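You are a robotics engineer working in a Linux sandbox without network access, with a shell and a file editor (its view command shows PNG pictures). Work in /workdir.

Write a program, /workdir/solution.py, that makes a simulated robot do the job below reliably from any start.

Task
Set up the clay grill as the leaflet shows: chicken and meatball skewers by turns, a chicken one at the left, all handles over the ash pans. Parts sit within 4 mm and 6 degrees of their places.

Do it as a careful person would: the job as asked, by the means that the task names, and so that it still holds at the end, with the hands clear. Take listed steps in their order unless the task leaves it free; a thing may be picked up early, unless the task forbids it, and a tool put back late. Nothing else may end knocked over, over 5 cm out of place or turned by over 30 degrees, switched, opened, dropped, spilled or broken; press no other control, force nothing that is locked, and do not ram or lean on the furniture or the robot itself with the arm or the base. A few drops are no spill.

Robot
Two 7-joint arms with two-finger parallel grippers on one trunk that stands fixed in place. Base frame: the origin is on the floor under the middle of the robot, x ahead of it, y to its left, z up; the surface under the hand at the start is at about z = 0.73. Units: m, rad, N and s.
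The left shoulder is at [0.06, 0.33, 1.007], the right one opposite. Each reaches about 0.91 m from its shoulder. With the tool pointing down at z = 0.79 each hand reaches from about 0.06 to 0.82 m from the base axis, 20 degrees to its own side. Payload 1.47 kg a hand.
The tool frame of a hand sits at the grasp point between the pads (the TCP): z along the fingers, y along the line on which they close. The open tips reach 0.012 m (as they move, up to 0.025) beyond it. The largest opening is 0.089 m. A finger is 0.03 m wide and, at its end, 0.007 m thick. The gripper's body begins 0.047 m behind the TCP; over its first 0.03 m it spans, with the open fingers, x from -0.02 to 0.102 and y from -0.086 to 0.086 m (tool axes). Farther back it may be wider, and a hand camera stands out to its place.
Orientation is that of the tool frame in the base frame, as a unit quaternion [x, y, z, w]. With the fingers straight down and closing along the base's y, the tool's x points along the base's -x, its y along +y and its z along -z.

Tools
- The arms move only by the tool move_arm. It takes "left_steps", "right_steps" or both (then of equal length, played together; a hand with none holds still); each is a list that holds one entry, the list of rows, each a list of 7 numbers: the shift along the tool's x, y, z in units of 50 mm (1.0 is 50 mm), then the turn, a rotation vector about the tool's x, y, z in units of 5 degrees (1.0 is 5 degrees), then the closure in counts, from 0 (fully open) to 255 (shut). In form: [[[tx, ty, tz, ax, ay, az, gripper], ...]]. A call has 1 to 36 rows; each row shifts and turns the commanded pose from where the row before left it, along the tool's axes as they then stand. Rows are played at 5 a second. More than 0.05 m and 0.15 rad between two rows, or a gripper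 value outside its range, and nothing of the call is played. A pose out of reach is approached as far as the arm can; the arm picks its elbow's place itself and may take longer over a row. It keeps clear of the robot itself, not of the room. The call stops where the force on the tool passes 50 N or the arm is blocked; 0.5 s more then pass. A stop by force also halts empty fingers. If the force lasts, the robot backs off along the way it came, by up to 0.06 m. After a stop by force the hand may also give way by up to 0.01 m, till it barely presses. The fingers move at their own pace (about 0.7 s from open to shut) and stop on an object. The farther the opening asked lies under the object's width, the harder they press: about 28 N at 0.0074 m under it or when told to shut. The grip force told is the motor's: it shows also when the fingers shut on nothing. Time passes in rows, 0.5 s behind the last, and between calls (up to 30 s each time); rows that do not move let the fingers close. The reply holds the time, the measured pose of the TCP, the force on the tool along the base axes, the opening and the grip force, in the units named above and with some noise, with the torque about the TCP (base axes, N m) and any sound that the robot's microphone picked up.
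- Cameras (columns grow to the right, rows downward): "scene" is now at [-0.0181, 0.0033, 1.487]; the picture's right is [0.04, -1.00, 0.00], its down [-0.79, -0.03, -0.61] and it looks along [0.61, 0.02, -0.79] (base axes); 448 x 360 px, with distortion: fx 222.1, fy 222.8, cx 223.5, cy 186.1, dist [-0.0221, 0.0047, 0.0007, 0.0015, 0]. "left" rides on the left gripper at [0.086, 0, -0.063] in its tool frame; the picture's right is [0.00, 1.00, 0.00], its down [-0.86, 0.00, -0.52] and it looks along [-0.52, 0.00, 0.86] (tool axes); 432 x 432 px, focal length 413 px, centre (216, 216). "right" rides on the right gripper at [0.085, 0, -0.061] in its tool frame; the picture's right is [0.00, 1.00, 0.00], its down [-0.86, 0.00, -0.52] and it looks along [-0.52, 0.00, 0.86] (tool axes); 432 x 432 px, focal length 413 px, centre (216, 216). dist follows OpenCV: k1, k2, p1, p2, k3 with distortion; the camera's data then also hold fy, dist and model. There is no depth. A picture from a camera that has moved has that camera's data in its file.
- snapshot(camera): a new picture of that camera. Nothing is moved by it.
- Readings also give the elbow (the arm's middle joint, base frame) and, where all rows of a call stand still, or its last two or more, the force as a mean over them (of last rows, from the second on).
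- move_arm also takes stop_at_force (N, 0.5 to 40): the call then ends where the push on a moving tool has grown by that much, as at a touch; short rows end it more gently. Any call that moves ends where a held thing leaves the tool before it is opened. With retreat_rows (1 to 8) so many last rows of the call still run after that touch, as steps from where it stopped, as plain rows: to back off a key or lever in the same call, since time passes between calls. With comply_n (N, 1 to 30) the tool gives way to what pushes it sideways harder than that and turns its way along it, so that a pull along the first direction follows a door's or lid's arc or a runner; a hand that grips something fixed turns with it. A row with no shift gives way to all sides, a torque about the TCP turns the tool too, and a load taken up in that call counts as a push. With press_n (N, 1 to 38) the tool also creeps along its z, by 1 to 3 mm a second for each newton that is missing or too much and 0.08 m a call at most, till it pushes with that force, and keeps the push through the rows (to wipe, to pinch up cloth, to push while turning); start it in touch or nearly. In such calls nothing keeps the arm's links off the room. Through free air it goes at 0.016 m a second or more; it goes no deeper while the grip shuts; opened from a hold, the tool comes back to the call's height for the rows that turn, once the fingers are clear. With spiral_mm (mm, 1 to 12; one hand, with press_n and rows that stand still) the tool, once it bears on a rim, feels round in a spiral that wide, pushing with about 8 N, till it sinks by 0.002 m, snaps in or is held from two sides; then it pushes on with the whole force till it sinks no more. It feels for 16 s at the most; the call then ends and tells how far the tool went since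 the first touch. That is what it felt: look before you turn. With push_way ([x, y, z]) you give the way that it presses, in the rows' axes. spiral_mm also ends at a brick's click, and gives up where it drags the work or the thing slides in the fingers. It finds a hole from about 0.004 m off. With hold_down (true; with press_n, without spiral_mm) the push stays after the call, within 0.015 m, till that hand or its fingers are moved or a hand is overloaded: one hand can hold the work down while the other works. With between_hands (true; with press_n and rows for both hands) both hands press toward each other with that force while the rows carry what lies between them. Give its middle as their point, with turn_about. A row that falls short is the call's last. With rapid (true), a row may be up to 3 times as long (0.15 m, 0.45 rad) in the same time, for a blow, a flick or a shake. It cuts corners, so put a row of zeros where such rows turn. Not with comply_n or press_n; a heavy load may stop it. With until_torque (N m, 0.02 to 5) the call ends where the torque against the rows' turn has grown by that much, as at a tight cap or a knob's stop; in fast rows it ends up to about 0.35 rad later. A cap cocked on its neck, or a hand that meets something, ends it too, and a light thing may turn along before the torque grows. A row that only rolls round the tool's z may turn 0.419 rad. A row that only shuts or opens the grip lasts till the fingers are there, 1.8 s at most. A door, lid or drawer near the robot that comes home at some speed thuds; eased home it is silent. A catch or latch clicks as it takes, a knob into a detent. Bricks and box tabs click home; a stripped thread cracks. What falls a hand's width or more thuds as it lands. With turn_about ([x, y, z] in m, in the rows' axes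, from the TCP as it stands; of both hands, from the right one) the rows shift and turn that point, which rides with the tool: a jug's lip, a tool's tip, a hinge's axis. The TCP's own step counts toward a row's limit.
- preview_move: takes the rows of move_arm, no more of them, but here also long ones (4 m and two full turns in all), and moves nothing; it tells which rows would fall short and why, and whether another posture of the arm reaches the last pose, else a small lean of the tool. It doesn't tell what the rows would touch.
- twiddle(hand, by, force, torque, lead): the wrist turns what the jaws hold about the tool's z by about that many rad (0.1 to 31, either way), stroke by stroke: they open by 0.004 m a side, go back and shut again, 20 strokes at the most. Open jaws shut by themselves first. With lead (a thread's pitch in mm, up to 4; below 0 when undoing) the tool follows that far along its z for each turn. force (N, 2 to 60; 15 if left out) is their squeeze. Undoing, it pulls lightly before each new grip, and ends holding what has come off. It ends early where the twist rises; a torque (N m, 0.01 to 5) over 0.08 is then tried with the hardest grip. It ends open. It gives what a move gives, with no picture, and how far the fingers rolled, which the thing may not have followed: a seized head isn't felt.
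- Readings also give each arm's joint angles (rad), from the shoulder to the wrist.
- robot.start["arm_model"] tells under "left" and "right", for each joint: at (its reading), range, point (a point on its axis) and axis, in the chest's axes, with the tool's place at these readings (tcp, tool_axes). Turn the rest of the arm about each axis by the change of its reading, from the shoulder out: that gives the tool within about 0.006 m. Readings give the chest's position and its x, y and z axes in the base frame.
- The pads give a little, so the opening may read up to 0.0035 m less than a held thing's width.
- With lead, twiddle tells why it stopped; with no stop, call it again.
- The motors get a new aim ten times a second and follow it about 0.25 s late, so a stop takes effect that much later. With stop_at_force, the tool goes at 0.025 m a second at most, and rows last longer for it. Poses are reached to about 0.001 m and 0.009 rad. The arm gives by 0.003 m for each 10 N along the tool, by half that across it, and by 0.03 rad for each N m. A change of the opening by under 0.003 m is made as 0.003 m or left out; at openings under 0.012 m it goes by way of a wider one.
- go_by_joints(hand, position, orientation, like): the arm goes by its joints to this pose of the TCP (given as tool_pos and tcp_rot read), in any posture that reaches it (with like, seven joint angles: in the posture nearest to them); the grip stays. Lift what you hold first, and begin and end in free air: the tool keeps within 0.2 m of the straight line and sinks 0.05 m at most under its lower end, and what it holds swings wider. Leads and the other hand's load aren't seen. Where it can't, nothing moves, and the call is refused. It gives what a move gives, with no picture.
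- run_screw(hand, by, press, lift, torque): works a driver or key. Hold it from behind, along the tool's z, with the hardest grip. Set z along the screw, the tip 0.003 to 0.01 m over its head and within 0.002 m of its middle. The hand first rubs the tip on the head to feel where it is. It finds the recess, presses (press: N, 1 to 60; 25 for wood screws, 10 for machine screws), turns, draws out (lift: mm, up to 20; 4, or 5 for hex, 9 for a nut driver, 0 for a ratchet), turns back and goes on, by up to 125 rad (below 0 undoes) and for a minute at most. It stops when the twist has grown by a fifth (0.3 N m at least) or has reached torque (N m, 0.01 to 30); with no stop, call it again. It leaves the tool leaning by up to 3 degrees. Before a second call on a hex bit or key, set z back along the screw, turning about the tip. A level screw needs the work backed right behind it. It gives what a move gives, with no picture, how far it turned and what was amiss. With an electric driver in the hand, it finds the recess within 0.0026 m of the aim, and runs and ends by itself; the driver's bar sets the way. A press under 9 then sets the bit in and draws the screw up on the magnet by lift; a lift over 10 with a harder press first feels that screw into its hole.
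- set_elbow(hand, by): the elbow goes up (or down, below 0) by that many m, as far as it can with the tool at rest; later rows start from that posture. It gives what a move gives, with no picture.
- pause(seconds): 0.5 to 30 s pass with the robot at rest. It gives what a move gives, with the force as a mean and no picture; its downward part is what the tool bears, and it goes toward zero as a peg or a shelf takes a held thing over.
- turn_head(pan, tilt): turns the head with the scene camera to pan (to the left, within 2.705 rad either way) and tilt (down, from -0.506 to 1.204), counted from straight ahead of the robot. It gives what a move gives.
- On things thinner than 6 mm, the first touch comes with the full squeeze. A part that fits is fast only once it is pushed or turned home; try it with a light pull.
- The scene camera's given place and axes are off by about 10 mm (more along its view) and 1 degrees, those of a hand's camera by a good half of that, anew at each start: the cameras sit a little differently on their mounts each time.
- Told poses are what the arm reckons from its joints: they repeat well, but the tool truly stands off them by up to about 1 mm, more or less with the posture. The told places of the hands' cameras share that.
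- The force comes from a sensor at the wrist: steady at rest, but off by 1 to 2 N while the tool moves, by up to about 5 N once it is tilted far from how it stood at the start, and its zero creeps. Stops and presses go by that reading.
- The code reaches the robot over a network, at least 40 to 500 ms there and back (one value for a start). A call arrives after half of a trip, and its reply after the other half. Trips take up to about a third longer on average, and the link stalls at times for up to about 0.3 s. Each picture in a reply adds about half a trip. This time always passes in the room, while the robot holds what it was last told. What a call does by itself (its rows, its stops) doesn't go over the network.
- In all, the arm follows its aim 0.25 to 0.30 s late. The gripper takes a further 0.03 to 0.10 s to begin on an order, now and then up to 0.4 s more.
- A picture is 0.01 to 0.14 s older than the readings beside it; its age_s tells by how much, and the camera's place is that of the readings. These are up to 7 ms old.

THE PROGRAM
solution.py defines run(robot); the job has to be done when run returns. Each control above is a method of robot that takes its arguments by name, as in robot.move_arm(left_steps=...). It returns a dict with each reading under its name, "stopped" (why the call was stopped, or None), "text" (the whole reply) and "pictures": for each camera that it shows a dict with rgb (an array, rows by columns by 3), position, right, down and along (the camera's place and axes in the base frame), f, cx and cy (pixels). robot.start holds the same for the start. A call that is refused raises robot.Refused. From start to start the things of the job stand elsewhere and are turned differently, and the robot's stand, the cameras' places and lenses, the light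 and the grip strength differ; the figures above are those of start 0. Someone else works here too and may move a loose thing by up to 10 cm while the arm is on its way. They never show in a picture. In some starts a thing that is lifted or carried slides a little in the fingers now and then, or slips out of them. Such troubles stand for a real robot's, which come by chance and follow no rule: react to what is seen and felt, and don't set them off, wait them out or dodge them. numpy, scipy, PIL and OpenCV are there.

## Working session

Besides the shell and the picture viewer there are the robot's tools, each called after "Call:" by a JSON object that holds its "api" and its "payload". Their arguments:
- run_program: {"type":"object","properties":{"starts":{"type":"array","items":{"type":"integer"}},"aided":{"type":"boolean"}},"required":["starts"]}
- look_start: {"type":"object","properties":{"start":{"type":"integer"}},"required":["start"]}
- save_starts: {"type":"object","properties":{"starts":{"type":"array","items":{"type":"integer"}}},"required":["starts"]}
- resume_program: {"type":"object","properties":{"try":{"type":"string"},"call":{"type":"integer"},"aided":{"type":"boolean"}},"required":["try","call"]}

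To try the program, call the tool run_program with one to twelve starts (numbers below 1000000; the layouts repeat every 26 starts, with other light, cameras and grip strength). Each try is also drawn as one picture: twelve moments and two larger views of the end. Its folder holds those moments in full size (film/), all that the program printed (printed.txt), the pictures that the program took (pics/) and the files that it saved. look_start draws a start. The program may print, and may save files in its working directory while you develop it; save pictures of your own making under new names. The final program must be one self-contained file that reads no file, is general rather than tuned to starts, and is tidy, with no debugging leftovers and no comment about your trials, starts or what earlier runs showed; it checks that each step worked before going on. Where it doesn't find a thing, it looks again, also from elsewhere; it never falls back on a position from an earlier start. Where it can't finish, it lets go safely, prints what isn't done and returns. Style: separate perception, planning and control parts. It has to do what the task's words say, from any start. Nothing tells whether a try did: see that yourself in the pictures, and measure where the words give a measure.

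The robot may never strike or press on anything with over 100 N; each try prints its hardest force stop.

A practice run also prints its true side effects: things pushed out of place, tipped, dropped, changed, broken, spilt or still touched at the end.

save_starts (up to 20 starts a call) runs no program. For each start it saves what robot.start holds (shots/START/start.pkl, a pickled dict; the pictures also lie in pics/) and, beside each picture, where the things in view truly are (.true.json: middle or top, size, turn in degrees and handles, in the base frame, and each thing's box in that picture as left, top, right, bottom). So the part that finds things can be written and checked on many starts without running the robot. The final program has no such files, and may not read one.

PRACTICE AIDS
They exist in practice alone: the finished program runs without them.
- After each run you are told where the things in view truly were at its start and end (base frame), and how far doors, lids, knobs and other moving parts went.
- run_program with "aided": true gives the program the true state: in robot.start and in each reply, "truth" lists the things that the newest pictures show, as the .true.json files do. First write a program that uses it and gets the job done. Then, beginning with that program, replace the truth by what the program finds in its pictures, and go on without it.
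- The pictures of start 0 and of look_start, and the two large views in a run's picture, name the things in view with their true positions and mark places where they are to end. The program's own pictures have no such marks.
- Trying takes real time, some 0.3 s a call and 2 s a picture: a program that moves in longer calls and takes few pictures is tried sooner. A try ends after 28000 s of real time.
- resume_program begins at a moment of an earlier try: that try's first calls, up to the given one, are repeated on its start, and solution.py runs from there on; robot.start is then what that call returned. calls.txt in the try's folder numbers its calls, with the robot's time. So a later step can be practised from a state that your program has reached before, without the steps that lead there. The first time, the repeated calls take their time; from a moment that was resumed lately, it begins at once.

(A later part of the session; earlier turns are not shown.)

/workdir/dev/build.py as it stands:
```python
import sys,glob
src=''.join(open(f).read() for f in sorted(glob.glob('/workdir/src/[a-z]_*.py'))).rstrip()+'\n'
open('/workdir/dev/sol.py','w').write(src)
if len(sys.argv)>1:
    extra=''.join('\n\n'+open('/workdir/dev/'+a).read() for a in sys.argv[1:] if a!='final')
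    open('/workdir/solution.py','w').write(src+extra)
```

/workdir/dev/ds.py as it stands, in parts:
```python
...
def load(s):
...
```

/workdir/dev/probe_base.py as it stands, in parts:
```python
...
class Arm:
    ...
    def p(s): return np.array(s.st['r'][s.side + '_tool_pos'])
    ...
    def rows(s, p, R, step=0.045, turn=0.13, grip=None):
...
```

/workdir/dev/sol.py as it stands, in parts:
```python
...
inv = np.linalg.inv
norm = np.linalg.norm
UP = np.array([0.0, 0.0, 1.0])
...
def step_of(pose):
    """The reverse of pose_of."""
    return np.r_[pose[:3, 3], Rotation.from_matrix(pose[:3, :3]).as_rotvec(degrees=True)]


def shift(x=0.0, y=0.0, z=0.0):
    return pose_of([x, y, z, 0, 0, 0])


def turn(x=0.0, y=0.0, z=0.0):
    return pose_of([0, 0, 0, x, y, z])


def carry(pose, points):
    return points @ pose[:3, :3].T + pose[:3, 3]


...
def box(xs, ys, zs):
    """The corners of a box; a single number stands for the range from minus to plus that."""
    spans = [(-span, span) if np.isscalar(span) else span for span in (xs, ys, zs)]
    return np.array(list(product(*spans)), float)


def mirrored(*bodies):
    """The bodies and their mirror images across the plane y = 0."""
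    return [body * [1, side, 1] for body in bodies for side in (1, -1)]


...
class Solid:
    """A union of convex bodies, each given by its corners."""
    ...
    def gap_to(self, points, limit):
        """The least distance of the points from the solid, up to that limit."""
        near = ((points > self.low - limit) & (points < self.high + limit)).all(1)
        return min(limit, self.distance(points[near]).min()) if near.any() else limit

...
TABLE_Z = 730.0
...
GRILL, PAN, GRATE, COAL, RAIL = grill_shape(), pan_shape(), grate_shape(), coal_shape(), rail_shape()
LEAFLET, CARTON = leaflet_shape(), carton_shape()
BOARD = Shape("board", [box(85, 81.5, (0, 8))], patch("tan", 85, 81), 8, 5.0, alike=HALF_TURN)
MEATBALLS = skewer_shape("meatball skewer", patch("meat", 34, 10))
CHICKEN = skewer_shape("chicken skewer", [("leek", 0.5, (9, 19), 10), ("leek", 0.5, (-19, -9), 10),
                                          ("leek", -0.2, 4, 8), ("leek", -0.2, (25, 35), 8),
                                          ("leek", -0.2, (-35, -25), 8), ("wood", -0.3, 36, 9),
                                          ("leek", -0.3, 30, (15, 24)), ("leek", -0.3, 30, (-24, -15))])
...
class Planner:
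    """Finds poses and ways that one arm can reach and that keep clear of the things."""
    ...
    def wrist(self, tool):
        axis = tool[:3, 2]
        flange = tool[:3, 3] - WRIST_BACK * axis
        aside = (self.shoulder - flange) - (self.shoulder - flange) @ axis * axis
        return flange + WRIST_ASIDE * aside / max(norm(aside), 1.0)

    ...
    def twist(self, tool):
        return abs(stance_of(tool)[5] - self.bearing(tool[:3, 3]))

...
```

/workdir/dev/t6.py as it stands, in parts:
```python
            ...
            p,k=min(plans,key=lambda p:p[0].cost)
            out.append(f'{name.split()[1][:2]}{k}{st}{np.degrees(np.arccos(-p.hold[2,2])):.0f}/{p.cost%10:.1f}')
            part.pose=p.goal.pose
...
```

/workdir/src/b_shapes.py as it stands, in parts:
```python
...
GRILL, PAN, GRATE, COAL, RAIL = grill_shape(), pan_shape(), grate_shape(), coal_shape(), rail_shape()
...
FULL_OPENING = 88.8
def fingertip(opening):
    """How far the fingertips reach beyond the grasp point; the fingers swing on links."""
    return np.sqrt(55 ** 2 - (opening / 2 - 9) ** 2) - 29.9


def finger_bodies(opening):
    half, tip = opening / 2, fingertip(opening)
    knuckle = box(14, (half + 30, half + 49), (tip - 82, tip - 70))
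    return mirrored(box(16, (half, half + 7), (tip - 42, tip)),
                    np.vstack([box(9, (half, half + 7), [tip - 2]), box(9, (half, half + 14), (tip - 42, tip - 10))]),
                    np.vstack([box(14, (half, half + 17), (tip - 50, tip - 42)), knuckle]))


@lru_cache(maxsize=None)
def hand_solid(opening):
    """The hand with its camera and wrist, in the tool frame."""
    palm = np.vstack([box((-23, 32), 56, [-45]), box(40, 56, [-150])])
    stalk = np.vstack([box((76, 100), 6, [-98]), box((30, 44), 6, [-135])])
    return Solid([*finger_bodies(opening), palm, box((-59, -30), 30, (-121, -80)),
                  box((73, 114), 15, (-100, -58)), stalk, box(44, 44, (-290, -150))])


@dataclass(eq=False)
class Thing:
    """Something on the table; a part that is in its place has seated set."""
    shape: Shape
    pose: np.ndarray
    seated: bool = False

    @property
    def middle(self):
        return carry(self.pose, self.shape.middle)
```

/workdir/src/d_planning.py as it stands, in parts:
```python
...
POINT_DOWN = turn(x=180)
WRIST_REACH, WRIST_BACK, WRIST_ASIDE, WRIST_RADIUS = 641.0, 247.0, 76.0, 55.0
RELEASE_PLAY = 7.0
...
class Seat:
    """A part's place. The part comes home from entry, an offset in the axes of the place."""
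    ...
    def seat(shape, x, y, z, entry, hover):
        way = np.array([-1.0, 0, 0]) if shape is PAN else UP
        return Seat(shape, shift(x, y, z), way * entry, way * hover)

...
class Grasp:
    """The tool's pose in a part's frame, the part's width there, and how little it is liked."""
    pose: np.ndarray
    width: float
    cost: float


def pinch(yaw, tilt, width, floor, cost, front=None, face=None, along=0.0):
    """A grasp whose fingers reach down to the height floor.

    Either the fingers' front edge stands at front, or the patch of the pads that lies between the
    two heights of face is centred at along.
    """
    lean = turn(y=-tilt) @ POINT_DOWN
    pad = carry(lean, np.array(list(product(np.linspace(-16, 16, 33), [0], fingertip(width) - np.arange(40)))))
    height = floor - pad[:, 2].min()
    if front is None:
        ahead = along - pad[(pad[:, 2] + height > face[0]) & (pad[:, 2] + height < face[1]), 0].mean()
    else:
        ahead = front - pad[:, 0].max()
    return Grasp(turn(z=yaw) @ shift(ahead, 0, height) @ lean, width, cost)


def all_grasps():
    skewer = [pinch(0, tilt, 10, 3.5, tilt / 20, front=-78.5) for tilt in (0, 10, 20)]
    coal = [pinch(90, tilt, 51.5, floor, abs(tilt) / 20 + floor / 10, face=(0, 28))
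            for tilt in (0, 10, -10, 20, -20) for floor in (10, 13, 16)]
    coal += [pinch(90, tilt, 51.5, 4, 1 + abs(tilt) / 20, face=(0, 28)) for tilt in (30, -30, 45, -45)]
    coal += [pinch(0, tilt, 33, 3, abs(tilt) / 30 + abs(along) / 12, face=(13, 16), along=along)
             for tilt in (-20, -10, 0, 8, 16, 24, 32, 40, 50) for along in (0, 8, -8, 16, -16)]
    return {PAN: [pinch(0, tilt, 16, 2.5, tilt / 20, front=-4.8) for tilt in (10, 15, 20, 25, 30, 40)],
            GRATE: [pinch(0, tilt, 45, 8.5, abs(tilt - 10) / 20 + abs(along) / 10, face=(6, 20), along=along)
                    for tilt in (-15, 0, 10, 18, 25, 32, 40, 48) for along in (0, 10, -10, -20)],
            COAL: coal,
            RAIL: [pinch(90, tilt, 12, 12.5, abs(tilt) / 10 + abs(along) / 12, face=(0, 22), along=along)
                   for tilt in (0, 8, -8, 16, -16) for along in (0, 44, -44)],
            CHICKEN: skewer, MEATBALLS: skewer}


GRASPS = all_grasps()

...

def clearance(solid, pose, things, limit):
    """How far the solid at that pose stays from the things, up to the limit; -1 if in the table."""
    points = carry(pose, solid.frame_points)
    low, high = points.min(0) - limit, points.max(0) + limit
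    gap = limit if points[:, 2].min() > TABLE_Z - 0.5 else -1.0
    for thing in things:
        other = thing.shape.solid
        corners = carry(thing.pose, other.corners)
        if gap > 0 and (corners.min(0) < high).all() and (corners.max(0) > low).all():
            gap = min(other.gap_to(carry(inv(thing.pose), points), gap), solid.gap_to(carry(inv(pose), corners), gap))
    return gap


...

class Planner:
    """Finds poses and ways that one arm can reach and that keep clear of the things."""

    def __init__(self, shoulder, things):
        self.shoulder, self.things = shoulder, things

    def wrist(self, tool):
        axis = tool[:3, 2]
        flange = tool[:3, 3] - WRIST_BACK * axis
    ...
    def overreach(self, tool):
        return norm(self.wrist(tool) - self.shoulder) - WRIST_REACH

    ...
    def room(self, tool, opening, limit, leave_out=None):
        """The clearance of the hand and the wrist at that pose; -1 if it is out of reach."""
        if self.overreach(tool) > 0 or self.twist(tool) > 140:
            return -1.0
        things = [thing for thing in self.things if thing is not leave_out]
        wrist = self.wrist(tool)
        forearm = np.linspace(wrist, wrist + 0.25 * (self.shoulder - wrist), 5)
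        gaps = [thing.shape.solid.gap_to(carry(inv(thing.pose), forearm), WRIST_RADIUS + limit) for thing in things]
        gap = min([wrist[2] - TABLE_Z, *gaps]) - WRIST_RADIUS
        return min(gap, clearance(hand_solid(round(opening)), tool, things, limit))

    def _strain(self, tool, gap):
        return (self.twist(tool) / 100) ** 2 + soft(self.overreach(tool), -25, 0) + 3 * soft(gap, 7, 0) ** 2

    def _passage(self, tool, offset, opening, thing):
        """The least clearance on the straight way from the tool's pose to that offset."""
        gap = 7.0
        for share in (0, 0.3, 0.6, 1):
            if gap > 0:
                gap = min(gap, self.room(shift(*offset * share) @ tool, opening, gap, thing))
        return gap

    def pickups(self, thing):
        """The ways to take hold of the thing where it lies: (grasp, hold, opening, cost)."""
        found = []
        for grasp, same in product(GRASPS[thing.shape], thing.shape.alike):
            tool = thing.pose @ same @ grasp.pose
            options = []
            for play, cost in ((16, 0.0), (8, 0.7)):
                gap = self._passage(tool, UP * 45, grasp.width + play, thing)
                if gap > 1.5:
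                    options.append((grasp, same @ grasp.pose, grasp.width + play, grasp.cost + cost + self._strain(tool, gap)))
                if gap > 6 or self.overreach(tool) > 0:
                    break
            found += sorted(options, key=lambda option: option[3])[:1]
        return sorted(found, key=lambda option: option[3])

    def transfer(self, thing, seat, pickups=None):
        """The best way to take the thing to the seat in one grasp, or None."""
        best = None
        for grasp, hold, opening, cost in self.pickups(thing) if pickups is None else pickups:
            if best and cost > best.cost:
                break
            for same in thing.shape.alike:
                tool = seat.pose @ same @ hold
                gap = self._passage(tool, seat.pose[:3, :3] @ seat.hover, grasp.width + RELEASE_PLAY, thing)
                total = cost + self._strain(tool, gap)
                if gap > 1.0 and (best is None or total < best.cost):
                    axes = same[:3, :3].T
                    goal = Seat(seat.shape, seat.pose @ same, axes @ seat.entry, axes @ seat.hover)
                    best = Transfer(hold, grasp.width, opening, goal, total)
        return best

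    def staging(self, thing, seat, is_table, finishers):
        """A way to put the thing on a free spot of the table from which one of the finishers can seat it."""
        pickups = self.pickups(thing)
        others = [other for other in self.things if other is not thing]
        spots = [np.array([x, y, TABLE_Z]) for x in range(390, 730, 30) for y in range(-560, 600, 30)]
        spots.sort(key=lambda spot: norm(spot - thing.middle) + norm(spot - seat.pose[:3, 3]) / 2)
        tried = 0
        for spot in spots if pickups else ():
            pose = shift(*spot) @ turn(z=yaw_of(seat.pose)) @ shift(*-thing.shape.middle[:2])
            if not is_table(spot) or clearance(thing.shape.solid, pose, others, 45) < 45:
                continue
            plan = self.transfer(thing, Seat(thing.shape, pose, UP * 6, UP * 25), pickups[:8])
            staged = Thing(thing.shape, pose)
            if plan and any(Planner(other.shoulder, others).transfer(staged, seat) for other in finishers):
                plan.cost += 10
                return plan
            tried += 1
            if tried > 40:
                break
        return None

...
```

View /workdir/tmp/a.png

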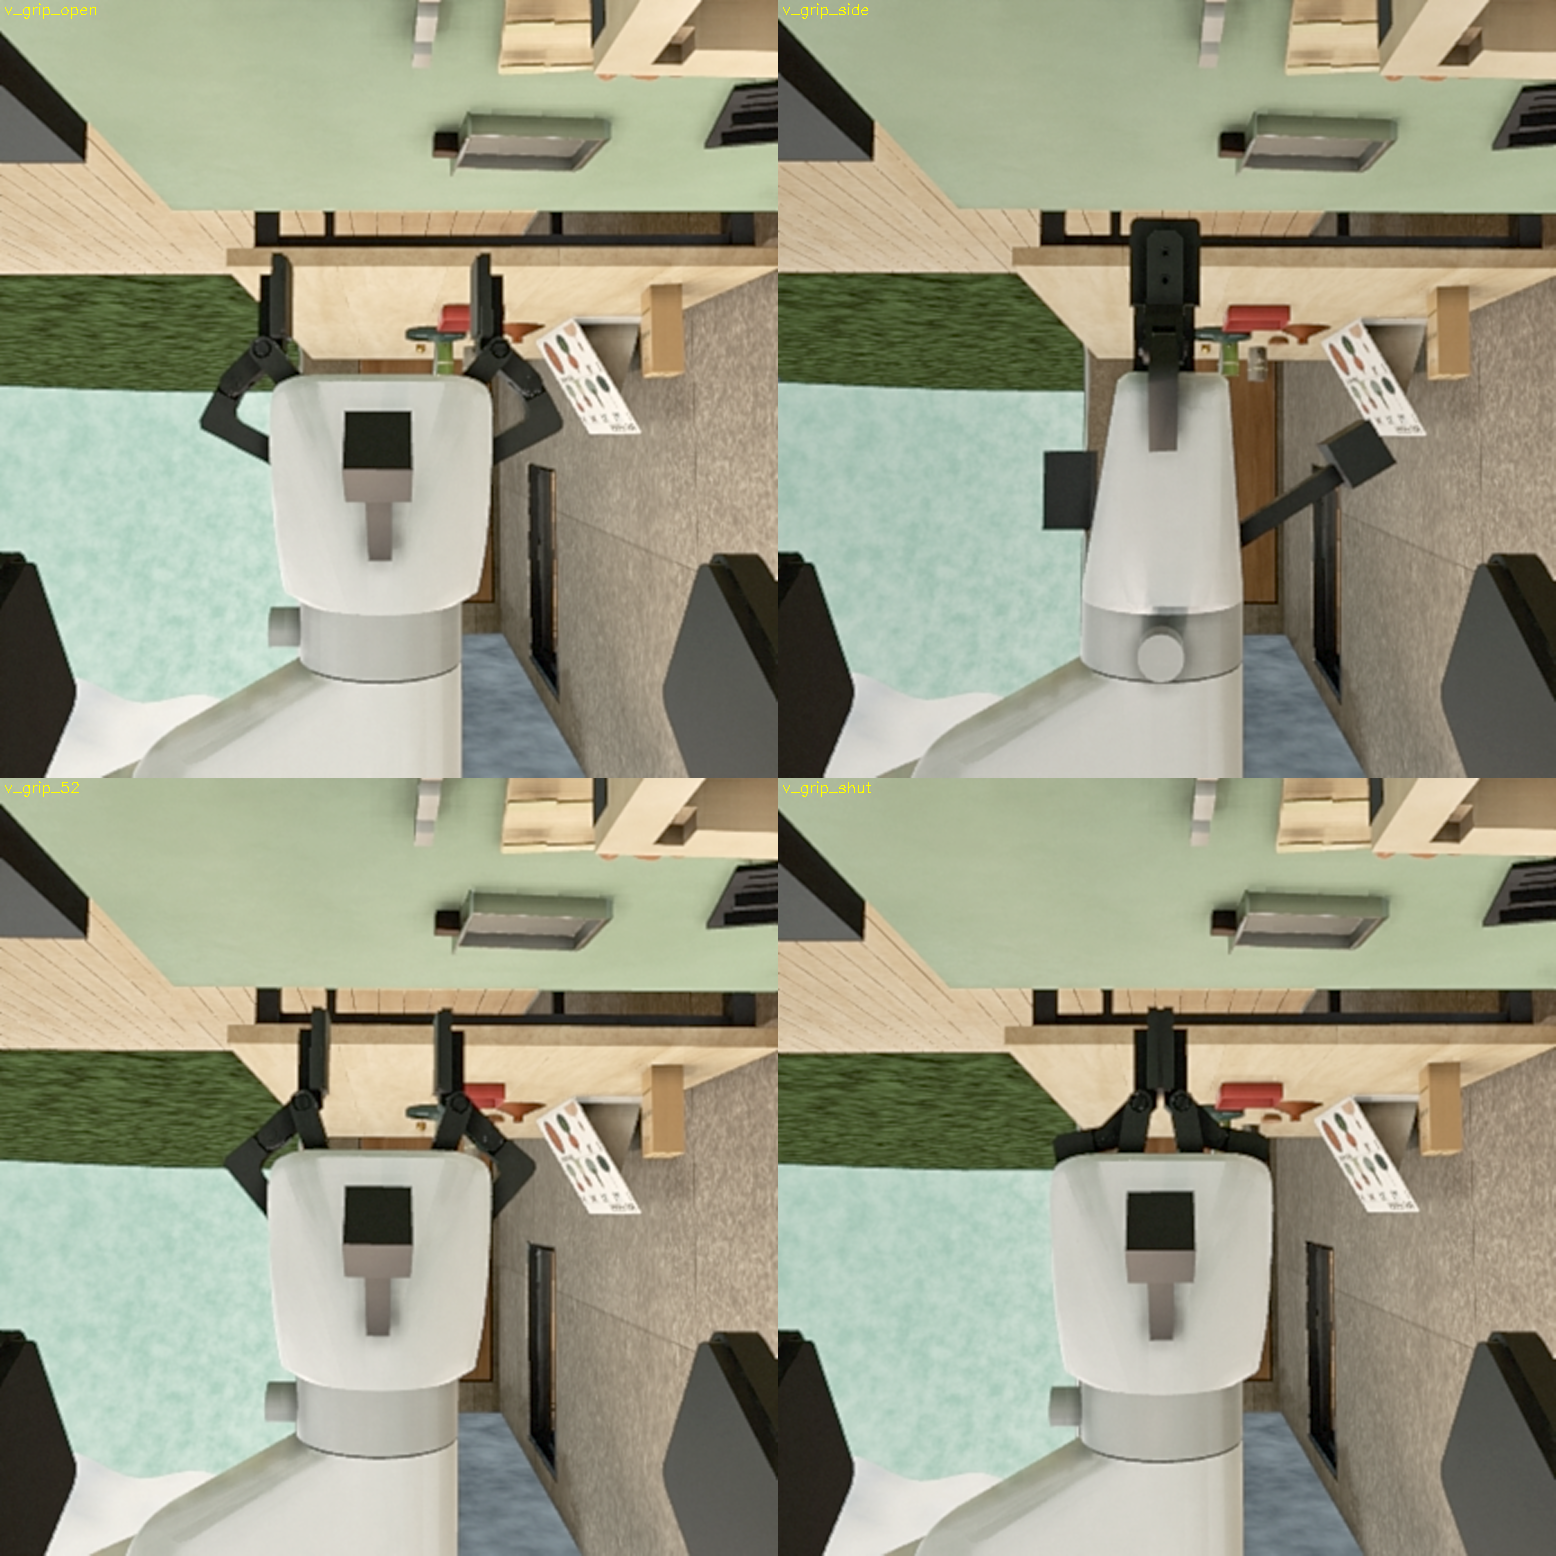

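```bash
cd /workdir/src && python3 - <<'E'
s=open('b_shapes.py').read()
old=s[s.index('def finger_bodies'):s.index('@dataclass(eq=False)')]
new='''def finger_bodies(opening):
    half, tip = opening / 2, fingertip(opening)
    pivot = box(14, (half, half + 17), (tip - 52, tip - 42))
    knuckle = box(7, (half + 28, half + 47 + (FULL_OPENING - opening) / 18), (tip - 82, tip - 71))
    return mirrored(box(15.5, (half, half + 7), (tip - 42, tip)), box(9, (half, half + 14), (tip - 42, tip - 9)),
                    np.vstack([pivot, knuckle]))


@lru_cache(maxsize=None)
def hand_solid(opening):
    """The hand with its camera and flange, in the tool frame and a little larger than it is."""
    def ring(xs, y, z, corner):
        return np.vstack([box(xs, y - corner, [z]), box((xs[0] + corner, xs[1] - corner), y, [z])])

    palm = np.vstack([ring((-22, 31), 46, -45, 6), ring((-25, 33), 55.5, -56, 7), ring((-39, 39), 55, -150, 14)])
    lens = carry(shift(86, 0, -63) @ turn(y=-31), box(16, 16, (-28, 5)))
    stalk = np.vstack([box((80, 100), 6, [-88]), box((30, 44), 6, [-135])])
    flange = np.vstack([ring((-46, 46), 46, z, 22) for z in (-150, -290)])
    return Solid([*finger_bodies(opening), palm, box((-58.5, -30), 22, (-121, -80.5)), lens, stalk, flange])


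'''
s=s.replace(old,new)
open('b_shapes.py','w').write(s)

s=open('d_planning.py').read()
s=s.replace('''    """The tool's pose in a part's frame, the part's width there, and how little it is liked."""
    pose: np.ndarray
    width: float
    cost: float
''','''    """The tool's pose in a part's frame, the part's width there, and how little it is liked.

    With a skew the fingers come down turned by that much, and turn the part as they shut.
    """
    pose: np.ndarray
    width: float
    cost: float
    skew: float = 0.0
''')
s=s.replace("def pinch(yaw, tilt, width, floor, cost, front=None, face=None, along=0.0):","def pinch(yaw, tilt, width, floor, cost, front=None, face=None, along=0.0, skew=0.0):")
s=s.replace("@ lean, width, cost)\n","@ lean, width, cost, skew)\n").replace("np.linspace(-16, 16, 33)","np.linspace(-15.5, 15.5, 32)")
old=s[s.index('    skewer = [pinch'):s.index('    return {PAN:')]
new='''    skewer = [pinch(0, tilt, 10, 3.5, tilt / 20, front=-78.5) for tilt in (0, 10)]
    skewer += [pinch(0, tilt, 10, 3, tilt / 20, face=(8, 12), along=-88) for tilt in (22, 34, 45)]
    coal = [pinch(90, tilt, 51.5, floor, abs(tilt) / 20 + floor / 10, face=(0, 28))
            for tilt in (0, 10, -10, 20, -20) for floor in (10, 13, 16)]
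    coal += [pinch(90, tilt, 51.5, 4, 1 + abs(tilt) / 20, face=(0, 28)) for tilt in (30, -30, 45, -45)]
    coal += [pinch(0, tilt, 33, floor, abs(tilt) / 30 + abs(along) / 12 + abs(skew) / 6 + floor / 10,
                   face=(13, 16), along=along, skew=skew)
             for tilt in (-12, 0, 7, 14, 22, 30, 40, 50) for floor in (3, 9) for along in (0, 8, -8, 16, -16)
             for skew in (0, 15, -15, 28, -28) if not skew or abs(along) < 10]
'''
s=s.replace(old,new)
old=s[s.index('@dataclass\nclass Transfer'):s.index('class Planner')]
new='''@dataclass
class Pickup:
    """A way to take hold of a thing: the tool's pose in its frame before and after the fingers shut."""
    approach: np.ndarray
    hold: np.ndarray
    width: float
    opening: float
    cost: float


@dataclass
class Transfer:
    pickup: Pickup
    goal: Seat
    cost: float


'''
s=s.replace(old,new)
old=s[s.index('    def pickups(self'):s.index('    def staging(')]
new='''    def pickups(self, thing):
        """The best ways to take hold of the thing where it lies, for each width of grasp."""
        found = []
        for grasp, same in product(sorted(GRASPS[thing.shape], key=lambda g: g.cost), thing.shape.alike):
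            if sum(pickup.width == grasp.width and pickup.cost < grasp.cost + 1.5 for pickup in found) >= 16:
                continue
            approach = same @ turn(z=grasp.skew) @ grasp.pose
            tool, skew = thing.pose @ approach, np.radians(abs(grasp.skew))
            span = grasp.width / np.cos(skew) + 32 * np.tan(skew)
            for play, cost in ((16, 0.0), (8, 0.7)):
                gap = self._passage(tool, UP * 45, span + play, thing)
                if gap > 1.5:
                    cost += grasp.cost + self._strain(tool, gap)
                    found.append(Pickup(approach, same @ grasp.pose, grasp.width, span + play, cost))
                if gap > 4 or self.overreach(tool) > 0:
                    break
        return sorted(found, key=lambda pickup: pickup.cost)

    def transfer(self, thing, seat, pickups=None):
        """The best way to take the thing to the seat in one grasp, or None."""
        best = None
        for pickup in self.pickups(thing) if pickups is None else pickups:
            if best and pickup.cost > best.cost:
                break
            for same in thing.shape.alike:
                tool = seat.pose @ same @ pickup.hold
                gap = self._passage(tool, seat.pose[:3, :3] @ seat.hover, pickup.width + RELEASE_PLAY, thing)
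                cost = pickup.cost + self._strain(tool, gap)
                if gap > 1.0 and (best is None or cost < best.cost):
                    axes = same[:3, :3].T
                    best = Transfer(pickup, Seat(seat.shape, seat.pose @ same, axes @ seat.entry, axes @ seat.hover), cost)
        return best

'''
s=s.replace(old,new)
s=s.replace("WRIST_RADIUS = 641.0,","WRIST_RADIUS = 643.0,")
open('d_planning.py','w').write(s)
s=open('../dev/t6.py').read().replace("p.hold","p.pickup.hold").replace("{p.cost%10:.1f}","{p.cost:.1f}")
open('../dev/t6.py','w').write(s)
E
cd ../dev; python3 build.py; export OMP_NUM_THREADS=1; (python3 t6.py 0 1 3) > ../tmp/o1 2>&1 & (python3 t6.py 5 6 8 10) > ../tmp/o2 2>&1; wait; cat ../tmp/o1 ../tmp/o2
```

```text
0 asL15/1.0 asR15/0.9 fiR10/0.1 fiL10/0.1 stL20/4.4 stL0/3.8 stL*0/13.8 stL10/3.0 stR*50/12.1 stR20/3.4 stR0/3.8 FAIL charcoal stick 6 [757. -63. 730.   0.   0.  36.] raL0/1.9 raR0/1.6 skL10/1.0 skL10/1.1 skL22/2.3 skR10/1.3 skR10/1.2 skR10/1.1 4
1 asL15/1.0 asR15/1.0 fiR18/0.6 fiL10/0.0 stL20/4.5 stL0/4.3 stL*0/11.9 stR20/2.8 stR20/3.4 stR*30/11.6 stR10/3.5 stR20/4.0 raR0/7.0 raR0/1.6 skL10/1.1 skL10/1.1 skL10/1.1 skR10/1.4 skR10/1.2 skR10/1.1 4
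3 asL15/1.2 asR15/0.9 fiR32/3.2 fiL32/2.1 stL20/3.2 stL10/3.6 stL10/3.8 stR20/3.0 stR10/4.3 FAIL charcoal stick 6 [757. -75. 730.   0.   0. -27.] raL0/2.2 raL0/1.7 skL10/1.1 skL10/1.1 skL10/1.2 skR10/1.2 skR10/1.2 skR10/1.1 3
5 asL15/0.9 asR15/0.9 fiR10/0.1 fiL25/1.1 stL*30/11.4 stL20/3.3 stL0/3.7 stL*0/11.9 stL10/3.0 stR20/3.4 stR10/4.4 stR*45/15.3 stR10/3.1 raL0/2.0 raL0/1.7 skL10/1.1 skL10/1.1 FAIL chicken skewer in notch 5 [634. 268. 738.   0.   0.   2.] skR10/1.6 skR10/1.2 skR10/1.1 5
6 asL15/0.9 asR15/1.0 fiR10/0.1 fiL10/0.4 stL20/3.9 stL0/3.9 stL20/3.4 stR20/3.8 stR*22/12.0 stR10/3.5 stR*30/12.3 stR20/3.3 raL0/2.3 raL0/1.9 skL10/1.1 skL10/1.1 skL10/1.2 skL10/1.2 skR10/1.2 skR10/1.1 3
8 asL15/0.9 asR15/1.0 fiR10/0.1 fiL32/1.5 stL20/3.4 stL*22/11.3 stL10/3.4 stL*0/10.4 stR10/2.5 stR20/3.9 stR*14/10.8 stR10/3.4 stR*22/11.8 stL10/2.4 raL0/1.8 raL0/1.8 skL10/1.1 skL10/1.2 skL10/1.2 skR34/2.9 skR10/1.1 skR10/1.1 5
10 asL15/0.9 asR15/0.9 fiR18/0.6 fiL18/0.8 stL20/3.6 stL0/3.7 stL*45/17.4 stL10/3.0 stR20/3.1 stR*22/11.1 stR10/3.4 stR*40/13.7 stR20/3.2 raL0/6.1 raR0/1.8 skL10/1.1 skL10/1.1 skL10/1.2 skR10/1.2 skR10/1.2 skR10/1.1 4
```

```bash
cd /workdir/dev; cat > t7.py <<'E'
from ds import *
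SH={s.name:s for s in(GRILL,PAN,GRATE,COAL,RAIL,CHICKEN,MEATBALLS,BOARD,LEAFLET,CARTON)}
names='padL padR backL backR linkL linkR palm sidebox lens stalk flange'.split()
def why(s,xy,sh,keep):
    things=[Thing(SH[n],P) for n,P in pickle.load(open(f'world{s}.pkl','rb'))]
    part=min(things,key=lambda t:norm(t.pose[:2,3]-xy)); things=[t for t in things if t.shape in(GRILL,LEAFLET,BOARD)]
    print(s,step_of(things[0].pose),step_of(inv(things[0].pose)@part.pose))
    p=Planner(np.array([60,sh,1007.]),things); rows=[]
    for g,same in product(GRASPS[part.shape],part.shape.alike):
        tool=part.pose@same@turn(z=g.skew)@g.pose
        if p.twist(tool)>140: continue
        op=round(g.width/np.cos(np.radians(g.skew))+32*np.tan(np.radians(abs(g.skew)))+8)
        gaps=[min(t.shape.solid.gap_to(carry(inv(t.pose)@tool,SOL(op,i).frame_points),20) for t in things) for i in range(11)]
        w=p.wrist(tool); fa=things[0].shape.solid.gap_to(carry(inv(things[0].pose),np.linspace(w,w+.25*(p.shoulder-w),5)),100)-55
        rows.append((min(min(gaps),fa,1.5-p.overreach(tool)),g.width,g.skew,np.degrees(np.arccos(-tool[2,2])),g.pose[0,3],g.pose[2,3],p.overreach(tool),names[np.argmin(gaps)],min(gaps),fa))
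    for r in sorted(rows,key=lambda r:-r[0])[:keep]: print('   ',[round(float(x),1) if not isinstance(x,str) else x for x in r])
@lru_cache(None)
def SOL(op,i): return Solid([hand_solid(op).bodies[i]])
why(0,[757,-63],-330,8);why(3,[757,-75],-330,8);why(5,[634,268],330,5);why(10,[760,170],330,4)
E
python3 t7.py
```

```text
0 [624.69  65.61 729.86   0.     0.    -2.08] [ 136.88 -123.88    0.14    0.      0.     38.54]
    [-2.2, 33.0, 0.0, 7.0, -1.8, 29.3, -2.8, 'sidebox', -2.2, 45.0]
    [-2.3, 33.0, 0.0, 14.0, 13.9, 36.6, -14.4, 'sidebox', -2.3, 45.0]
    [-2.5, 33.0, 0.0, 14.0, 12.0, 30.6, -16.1, 'sidebox', -2.5, 45.0]
    [-2.6, 33.0, 0.0, 7.0, 5.4, 35.3, 4.1, 'sidebox', -1.2, 45.0]
    [-2.7, 33.0, 0.0, 14.0, 5.9, 36.6, -22.1, 'sidebox', -2.7, 45.0]
    [-2.8, 33.0, 0.0, 7.0, -2.6, 35.3, -3.6, 'sidebox', -2.8, 45.0]
    [-2.9, 33.0, 0.0, 22.0, 15.0, 37.6, -40.9, 'palm', -2.9, 45.0]
    [-3.2, 33.0, 0.0, 14.0, 4.0, 30.6, -23.7, 'palm', -3.2, 45.0]
3 [621.48  62.61 730.68   0.     0.     2.06] [ 130.18 -142.16   -0.68    0.      0.    -28.62]
    [-6.5, 33.0, 28.0, 7.0, -10.6, 35.3, -14.9, 'sidebox', -6.5, 45.0]
    [-6.9, 33.0, 0.0, 12.0, 11.0, 36.3, -17.6, 'palm', -6.9, 45.0]
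    [-7.0, 33.0, 28.0, 7.0, 6.2, 29.3, 0.9, 'sidebox', -7.0, 45.0]
    [-7.0, 33.0, 0.0, 12.0, 11.3, 30.3, -17.7, 'palm', -7.0, 45.0]
    [-7.2, 33.0, 28.0, 7.0, 5.4, 35.3, 0.2, 'sidebox', -7.2, 45.0]
    [-7.4, 33.0, 28.0, 7.0, -2.6, 35.3, -7.4, 'sidebox', -7.4, 45.0]
    [-7.4, 33.0, 15.0, 7.0, -10.6, 35.3, -10.9, 'sidebox', -7.4, 45.0]
    [-7.6, 33.0, 0.0, 7.0, -2.6, 35.3, 1.2, 'sidebox', -7.6, 45.0]
5 [599.16  62.26 730.91   0.     0.     1.2 ] [ 39.42 204.46   7.09   0.     0.     1.23]
    [-0.6, 10.0, 0.0, 45.0, -94.7, 31.6, -361.2, 'palm', -0.6, 45.0]
    [-4.4, 10.0, 0.0, 34.0, -92.4, 32.4, -346.3, 'linkL', -4.4, 45.0]
    [-7.3, 10.0, 0.0, 0.0, -94.0, 28.5, -234.0, 'linkL', -7.3, 45.0]
    [-7.8, 10.0, 0.0, 22.0, -90.9, 31.9, -314.5, 'linkL', -7.8, 45.0]
    [-7.8, 10.0, 0.0, 10.0, -98.1, 30.8, -279.0, 'linkL', -7.8, 45.0]
10 [629.04  50.68 730.01   0.     0.    -0.14] [121.19 140.16  -0.01   0.     0.    -3.26]
    [1.7, 51.5, 0.0, 45.0, -0.0, 30.9, -13.0, 'backL', 1.7, 45.0]
    [1.7, 51.5, 0.0, 45.0, 0.0, 30.9, -13.0, 'backR', 1.7, 45.0]
    [0.1, 33.0, 0.0, 0.0, 16.0, 27.6, 1.4, 'sidebox', 2.5, 45.0]
    [0.1, 33.0, 0.0, 0.0, 16.0, 33.6, 1.4, 'sidebox', 2.5, 45.0]
```

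```bash
cd /workdir/src && python3 - <<'E'
s=open('d_planning.py').read()
old=s[s.index('@dataclass\nclass Grasp'):s.index('GRASPS = all_grasps()')]
new='''@dataclass
class Grasp:
    """The tool's pose in a part's frame as it comes and once it holds, and the room between the fingers."""
    approach: np.ndarray
    hold: np.ndarray
    width: float
    span: float
    cost: float


def pinch(cost, width, yaw, tilt, floor, face, along=0.0, front=None, roll=0.0, skew=0.0):
    """A grasp whose fingers reach down to the height floor.

    The patch of the pads between the two heights of face is centred at along, unless front tells
    where their front edge stands. With roll or skew the hand comes turned about the patch, and the
    part lines up with the fingers as they shut.
    """
    lean = turn(y=-tilt) @ POINT_DOWN
    pad = carry(lean, PAD_POINTS + UP * fingertip(width))
    height = floor - pad[:, 2].min()
    patch_x = pad[(pad[:, 2] + height > face[0]) & (pad[:, 2] + height < face[1]), 0].mean()
    ahead = along - patch_x if front is None else front - pad[:, 0].max()
    hold = turn(z=yaw) @ shift(ahead, 0, height) @ lean
    pivot = turn(z=yaw) @ shift(ahead + patch_x, 0, np.mean(face))
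    span = width / np.cos(np.radians(skew)) + 32 * np.tan(np.radians(abs(skew)))
    cost += abs(along - 0 if front is None else 0) * 0 + abs(roll) / 6 + abs(skew) / 6
    return Grasp(pivot @ turn(z=skew) @ turn(x=roll) @ inv(pivot) @ hold, hold, width, span, cost)


PAD_POINTS = np.array(list(product(np.linspace(-15.5, 15.5, 32), [0], -np.arange(40))))


def all_grasps():
    pan = [pinch(tilt / 20, 16, 0, tilt, 2.5, (5, 21), front=-4.8) for tilt in (10, 15, 20, 25, 30, 40)]
    grate = [pinch(abs(tilt - 10) / 20 + abs(along) / 10, 45, 0, tilt, 8.5, (6, 20), along)
             for tilt in (-15, 0, 10, 18, 25, 32, 40, 48) for along in (0, 10, -10, -20)]
    coal = [pinch(abs(tilt) / 20 + floor / 10, 51.5, 90, tilt, floor, (0, 28))
            for tilt in (0, 10, -10, 20, -20) for floor in (10, 13, 16)]
    coal += [pinch(1 + abs(tilt) / 20, 51.5, 90, tilt, 4, (0, 28)) for tilt in (30, -30, 45, -45, 58, -58)]
    coal += [pinch(abs(tilt) / 30 + abs(along) / 10 + floor / 10, 33, 0, tilt, floor, (13, 16), along, roll=roll, skew=skew)
             for tilt in (-12, 0, 6, 12, 20, 30, 40, 50) for along in (0, 8, -8, 16, -16)
             for roll, floor in ((0, 3), (0, 11), (6, 10), (-6, 10), (12, 8.5), (-12, 8.5))
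             for skew in (0, 15, -15, 28, -28) if not skew or (abs(along) < 10 and tilt < 25)]
    rail = [pinch(abs(tilt) / 10 + abs(along) / 12, 12, 90, tilt, 12.5, (0, 22), along, roll=roll)
            for tilt in (0, 8, -8, 16, -16) for along in (0, 44, -44) for roll in (0, 8, -8, 16, -16)]
    skewer = [pinch(tilt / 20, 10, 0, tilt, 3.5 + abs(roll) / 6, (8, 12), -88, -78.5 if tilt < 15 else None, roll)
              for tilt in (0, 10, 22, 34, 45) for roll in (0, 7, -7, 14, -14)]
    families = {PAN: pan, GRATE: grate, COAL: coal, RAIL: rail, CHICKEN: skewer, MEATBALLS: skewer}
    return {shape: sorted(grasps, key=lambda grasp: grasp.cost) for shape, grasps in families.items()}


'''
new=new.replace("abs(along - 0 if front is None else 0) * 0 + ","")
s=s.replace(old,new)
s=s.replace("product(sorted(GRASPS[thing.shape], key=lambda g: g.cost), thing.shape.alike)","product(GRASPS[thing.shape], thing.shape.alike)")
s=s.replace('''            approach = same @ turn(z=grasp.skew) @ grasp.pose
            tool, skew = thing.pose @ approach, np.radians(abs(grasp.skew))
            span = grasp.width / np.cos(skew) + 32 * np.tan(skew)
''','''            tool = thing.pose @ same @ grasp.approach
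''').replace("UP * 45, span + play","UP * 45, grasp.span + play").replace("Pickup(approach, same @ grasp.pose, grasp.width, span + play, cost)","Pickup(same @ grasp.approach, same @ grasp.hold, grasp.width, grasp.span + play, cost)")
s=s.replace('''def clearance(solid, pose, things, limit):
    """How far the solid at that pose stays from the things, up to the limit; -1 if in the table."""''','''def clearance(solid, pose, things, limit, floor=-2.0):
    """How far the solid at that pose stays from the things, up to the limit; -1 if it is under the floor."""''').replace("> TABLE_Z - 0.5 else","> TABLE_Z + floor else")
s=s.replace("tool, things, limit))","tool, things, limit, floor=1.4))")
open('d_planning.py','w').write(s)
E
cd ../dev; python3 build.py; export OMP_NUM_THREADS=1; (python3 t6.py 0 1 3) > ../tmp/o1 2>&1 & (python3 t6.py 5 6 8 10) > ../tmp/o2 2>&1; wait; cat ../tmp/o1 ../tmp/o2; time python3 -c "import sol"
```

```text
0 asL15/1.0 asR15/0.9 fiR10/0.1 fiL10/0.1 stL20/4.4 stL0/3.8 stL*6/13.1 stL10/3.0 stR*50/12.1 stR20/3.4 stR0/3.8 stR*12/13.8 stR20/3.3 raL0/1.9 raR0/1.6 skL10/1.0 skL10/1.1 skL22/2.0 skR10/1.3 skR10/1.2 skR10/1.1 6
1 asL15/1.0 asR15/1.0 fiR18/0.6 fiL10/0.0 stL20/4.5 stL0/4.3 stL*0/11.9 stR20/2.8 stR20/3.4 stR*30/11.6 stR10/3.5 stR20/4.0 raL0/3.5 raR0/1.6 skL10/1.1 skL10/1.1 skL10/1.1 skR10/1.4 skR10/1.2 skR10/1.1 4
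3 asL15/1.2 asR15/0.9 fiR32/3.2 fiL32/2.1 stL20/3.2 stL10/3.6 stL10/3.8 stR20/3.0 stR10/4.3 stR*0/16.9 stR20/3.2 raL0/2.2 raL0/1.7 skL10/1.1 skL10/1.1 skL10/1.2 skR10/1.2 skR10/1.2 skR10/1.1 4
5 asL15/0.9 asR15/0.9 fiR10/0.1 fiL25/1.1 stL*30/11.4 stL20/3.3 stL0/3.7 stL*0/12.0 stL10/3.0 stR20/3.4 stR10/4.4 stR*0/14.5 stR10/3.1 raL0/2.0 raL0/1.7 skL10/1.1 skL10/1.1 skL10/4.1 skR10/1.6 skR10/1.2 skR10/1.1 7
6 asL15/0.9 asR15/1.0 fiR10/0.1 fiL10/0.4 stL20/3.9 stL0/3.9 stL20/3.4 stR20/3.8 stR*30/12.4 stR10/3.5 stR*30/12.3 stR20/3.3 raL0/2.3 raL0/1.9 skL10/1.1 skL10/1.1 skL10/1.2 skL10/1.2 skR10/1.2 skR10/1.1 4
8 asL15/0.9 asR15/1.0 fiR10/0.1 fiL32/1.5 stL20/3.4 stL*30/11.4 stL10/3.4 stL*0/10.4 stR10/2.5 stR20/3.9 stR*20/11.0 stR10/3.4 stR*20/11.8 stL10/2.4 raL0/1.8 raL0/1.8 skL10/1.1 skL10/1.2 skL10/1.2 skR34/2.6 skR10/1.1 skR10/1.1 5
10 asL15/0.9 asR15/0.9 fiR18/0.6 fiL18/0.8 stL20/3.6 stL0/3.7 stL*0/15.5 stL10/3.0 stR20/3.1 stR*20/11.0 stR10/3.4 stR*40/14.0 stR20/3.2 raL0/6.1 raR0/1.8 skL10/1.1 skL10/1.1 skL10/1.2 skR10/1.2 skR10/1.2 skR10/1.1 5
real	0m0.367s
user	0m0.321s
sys	0m0.044s
```

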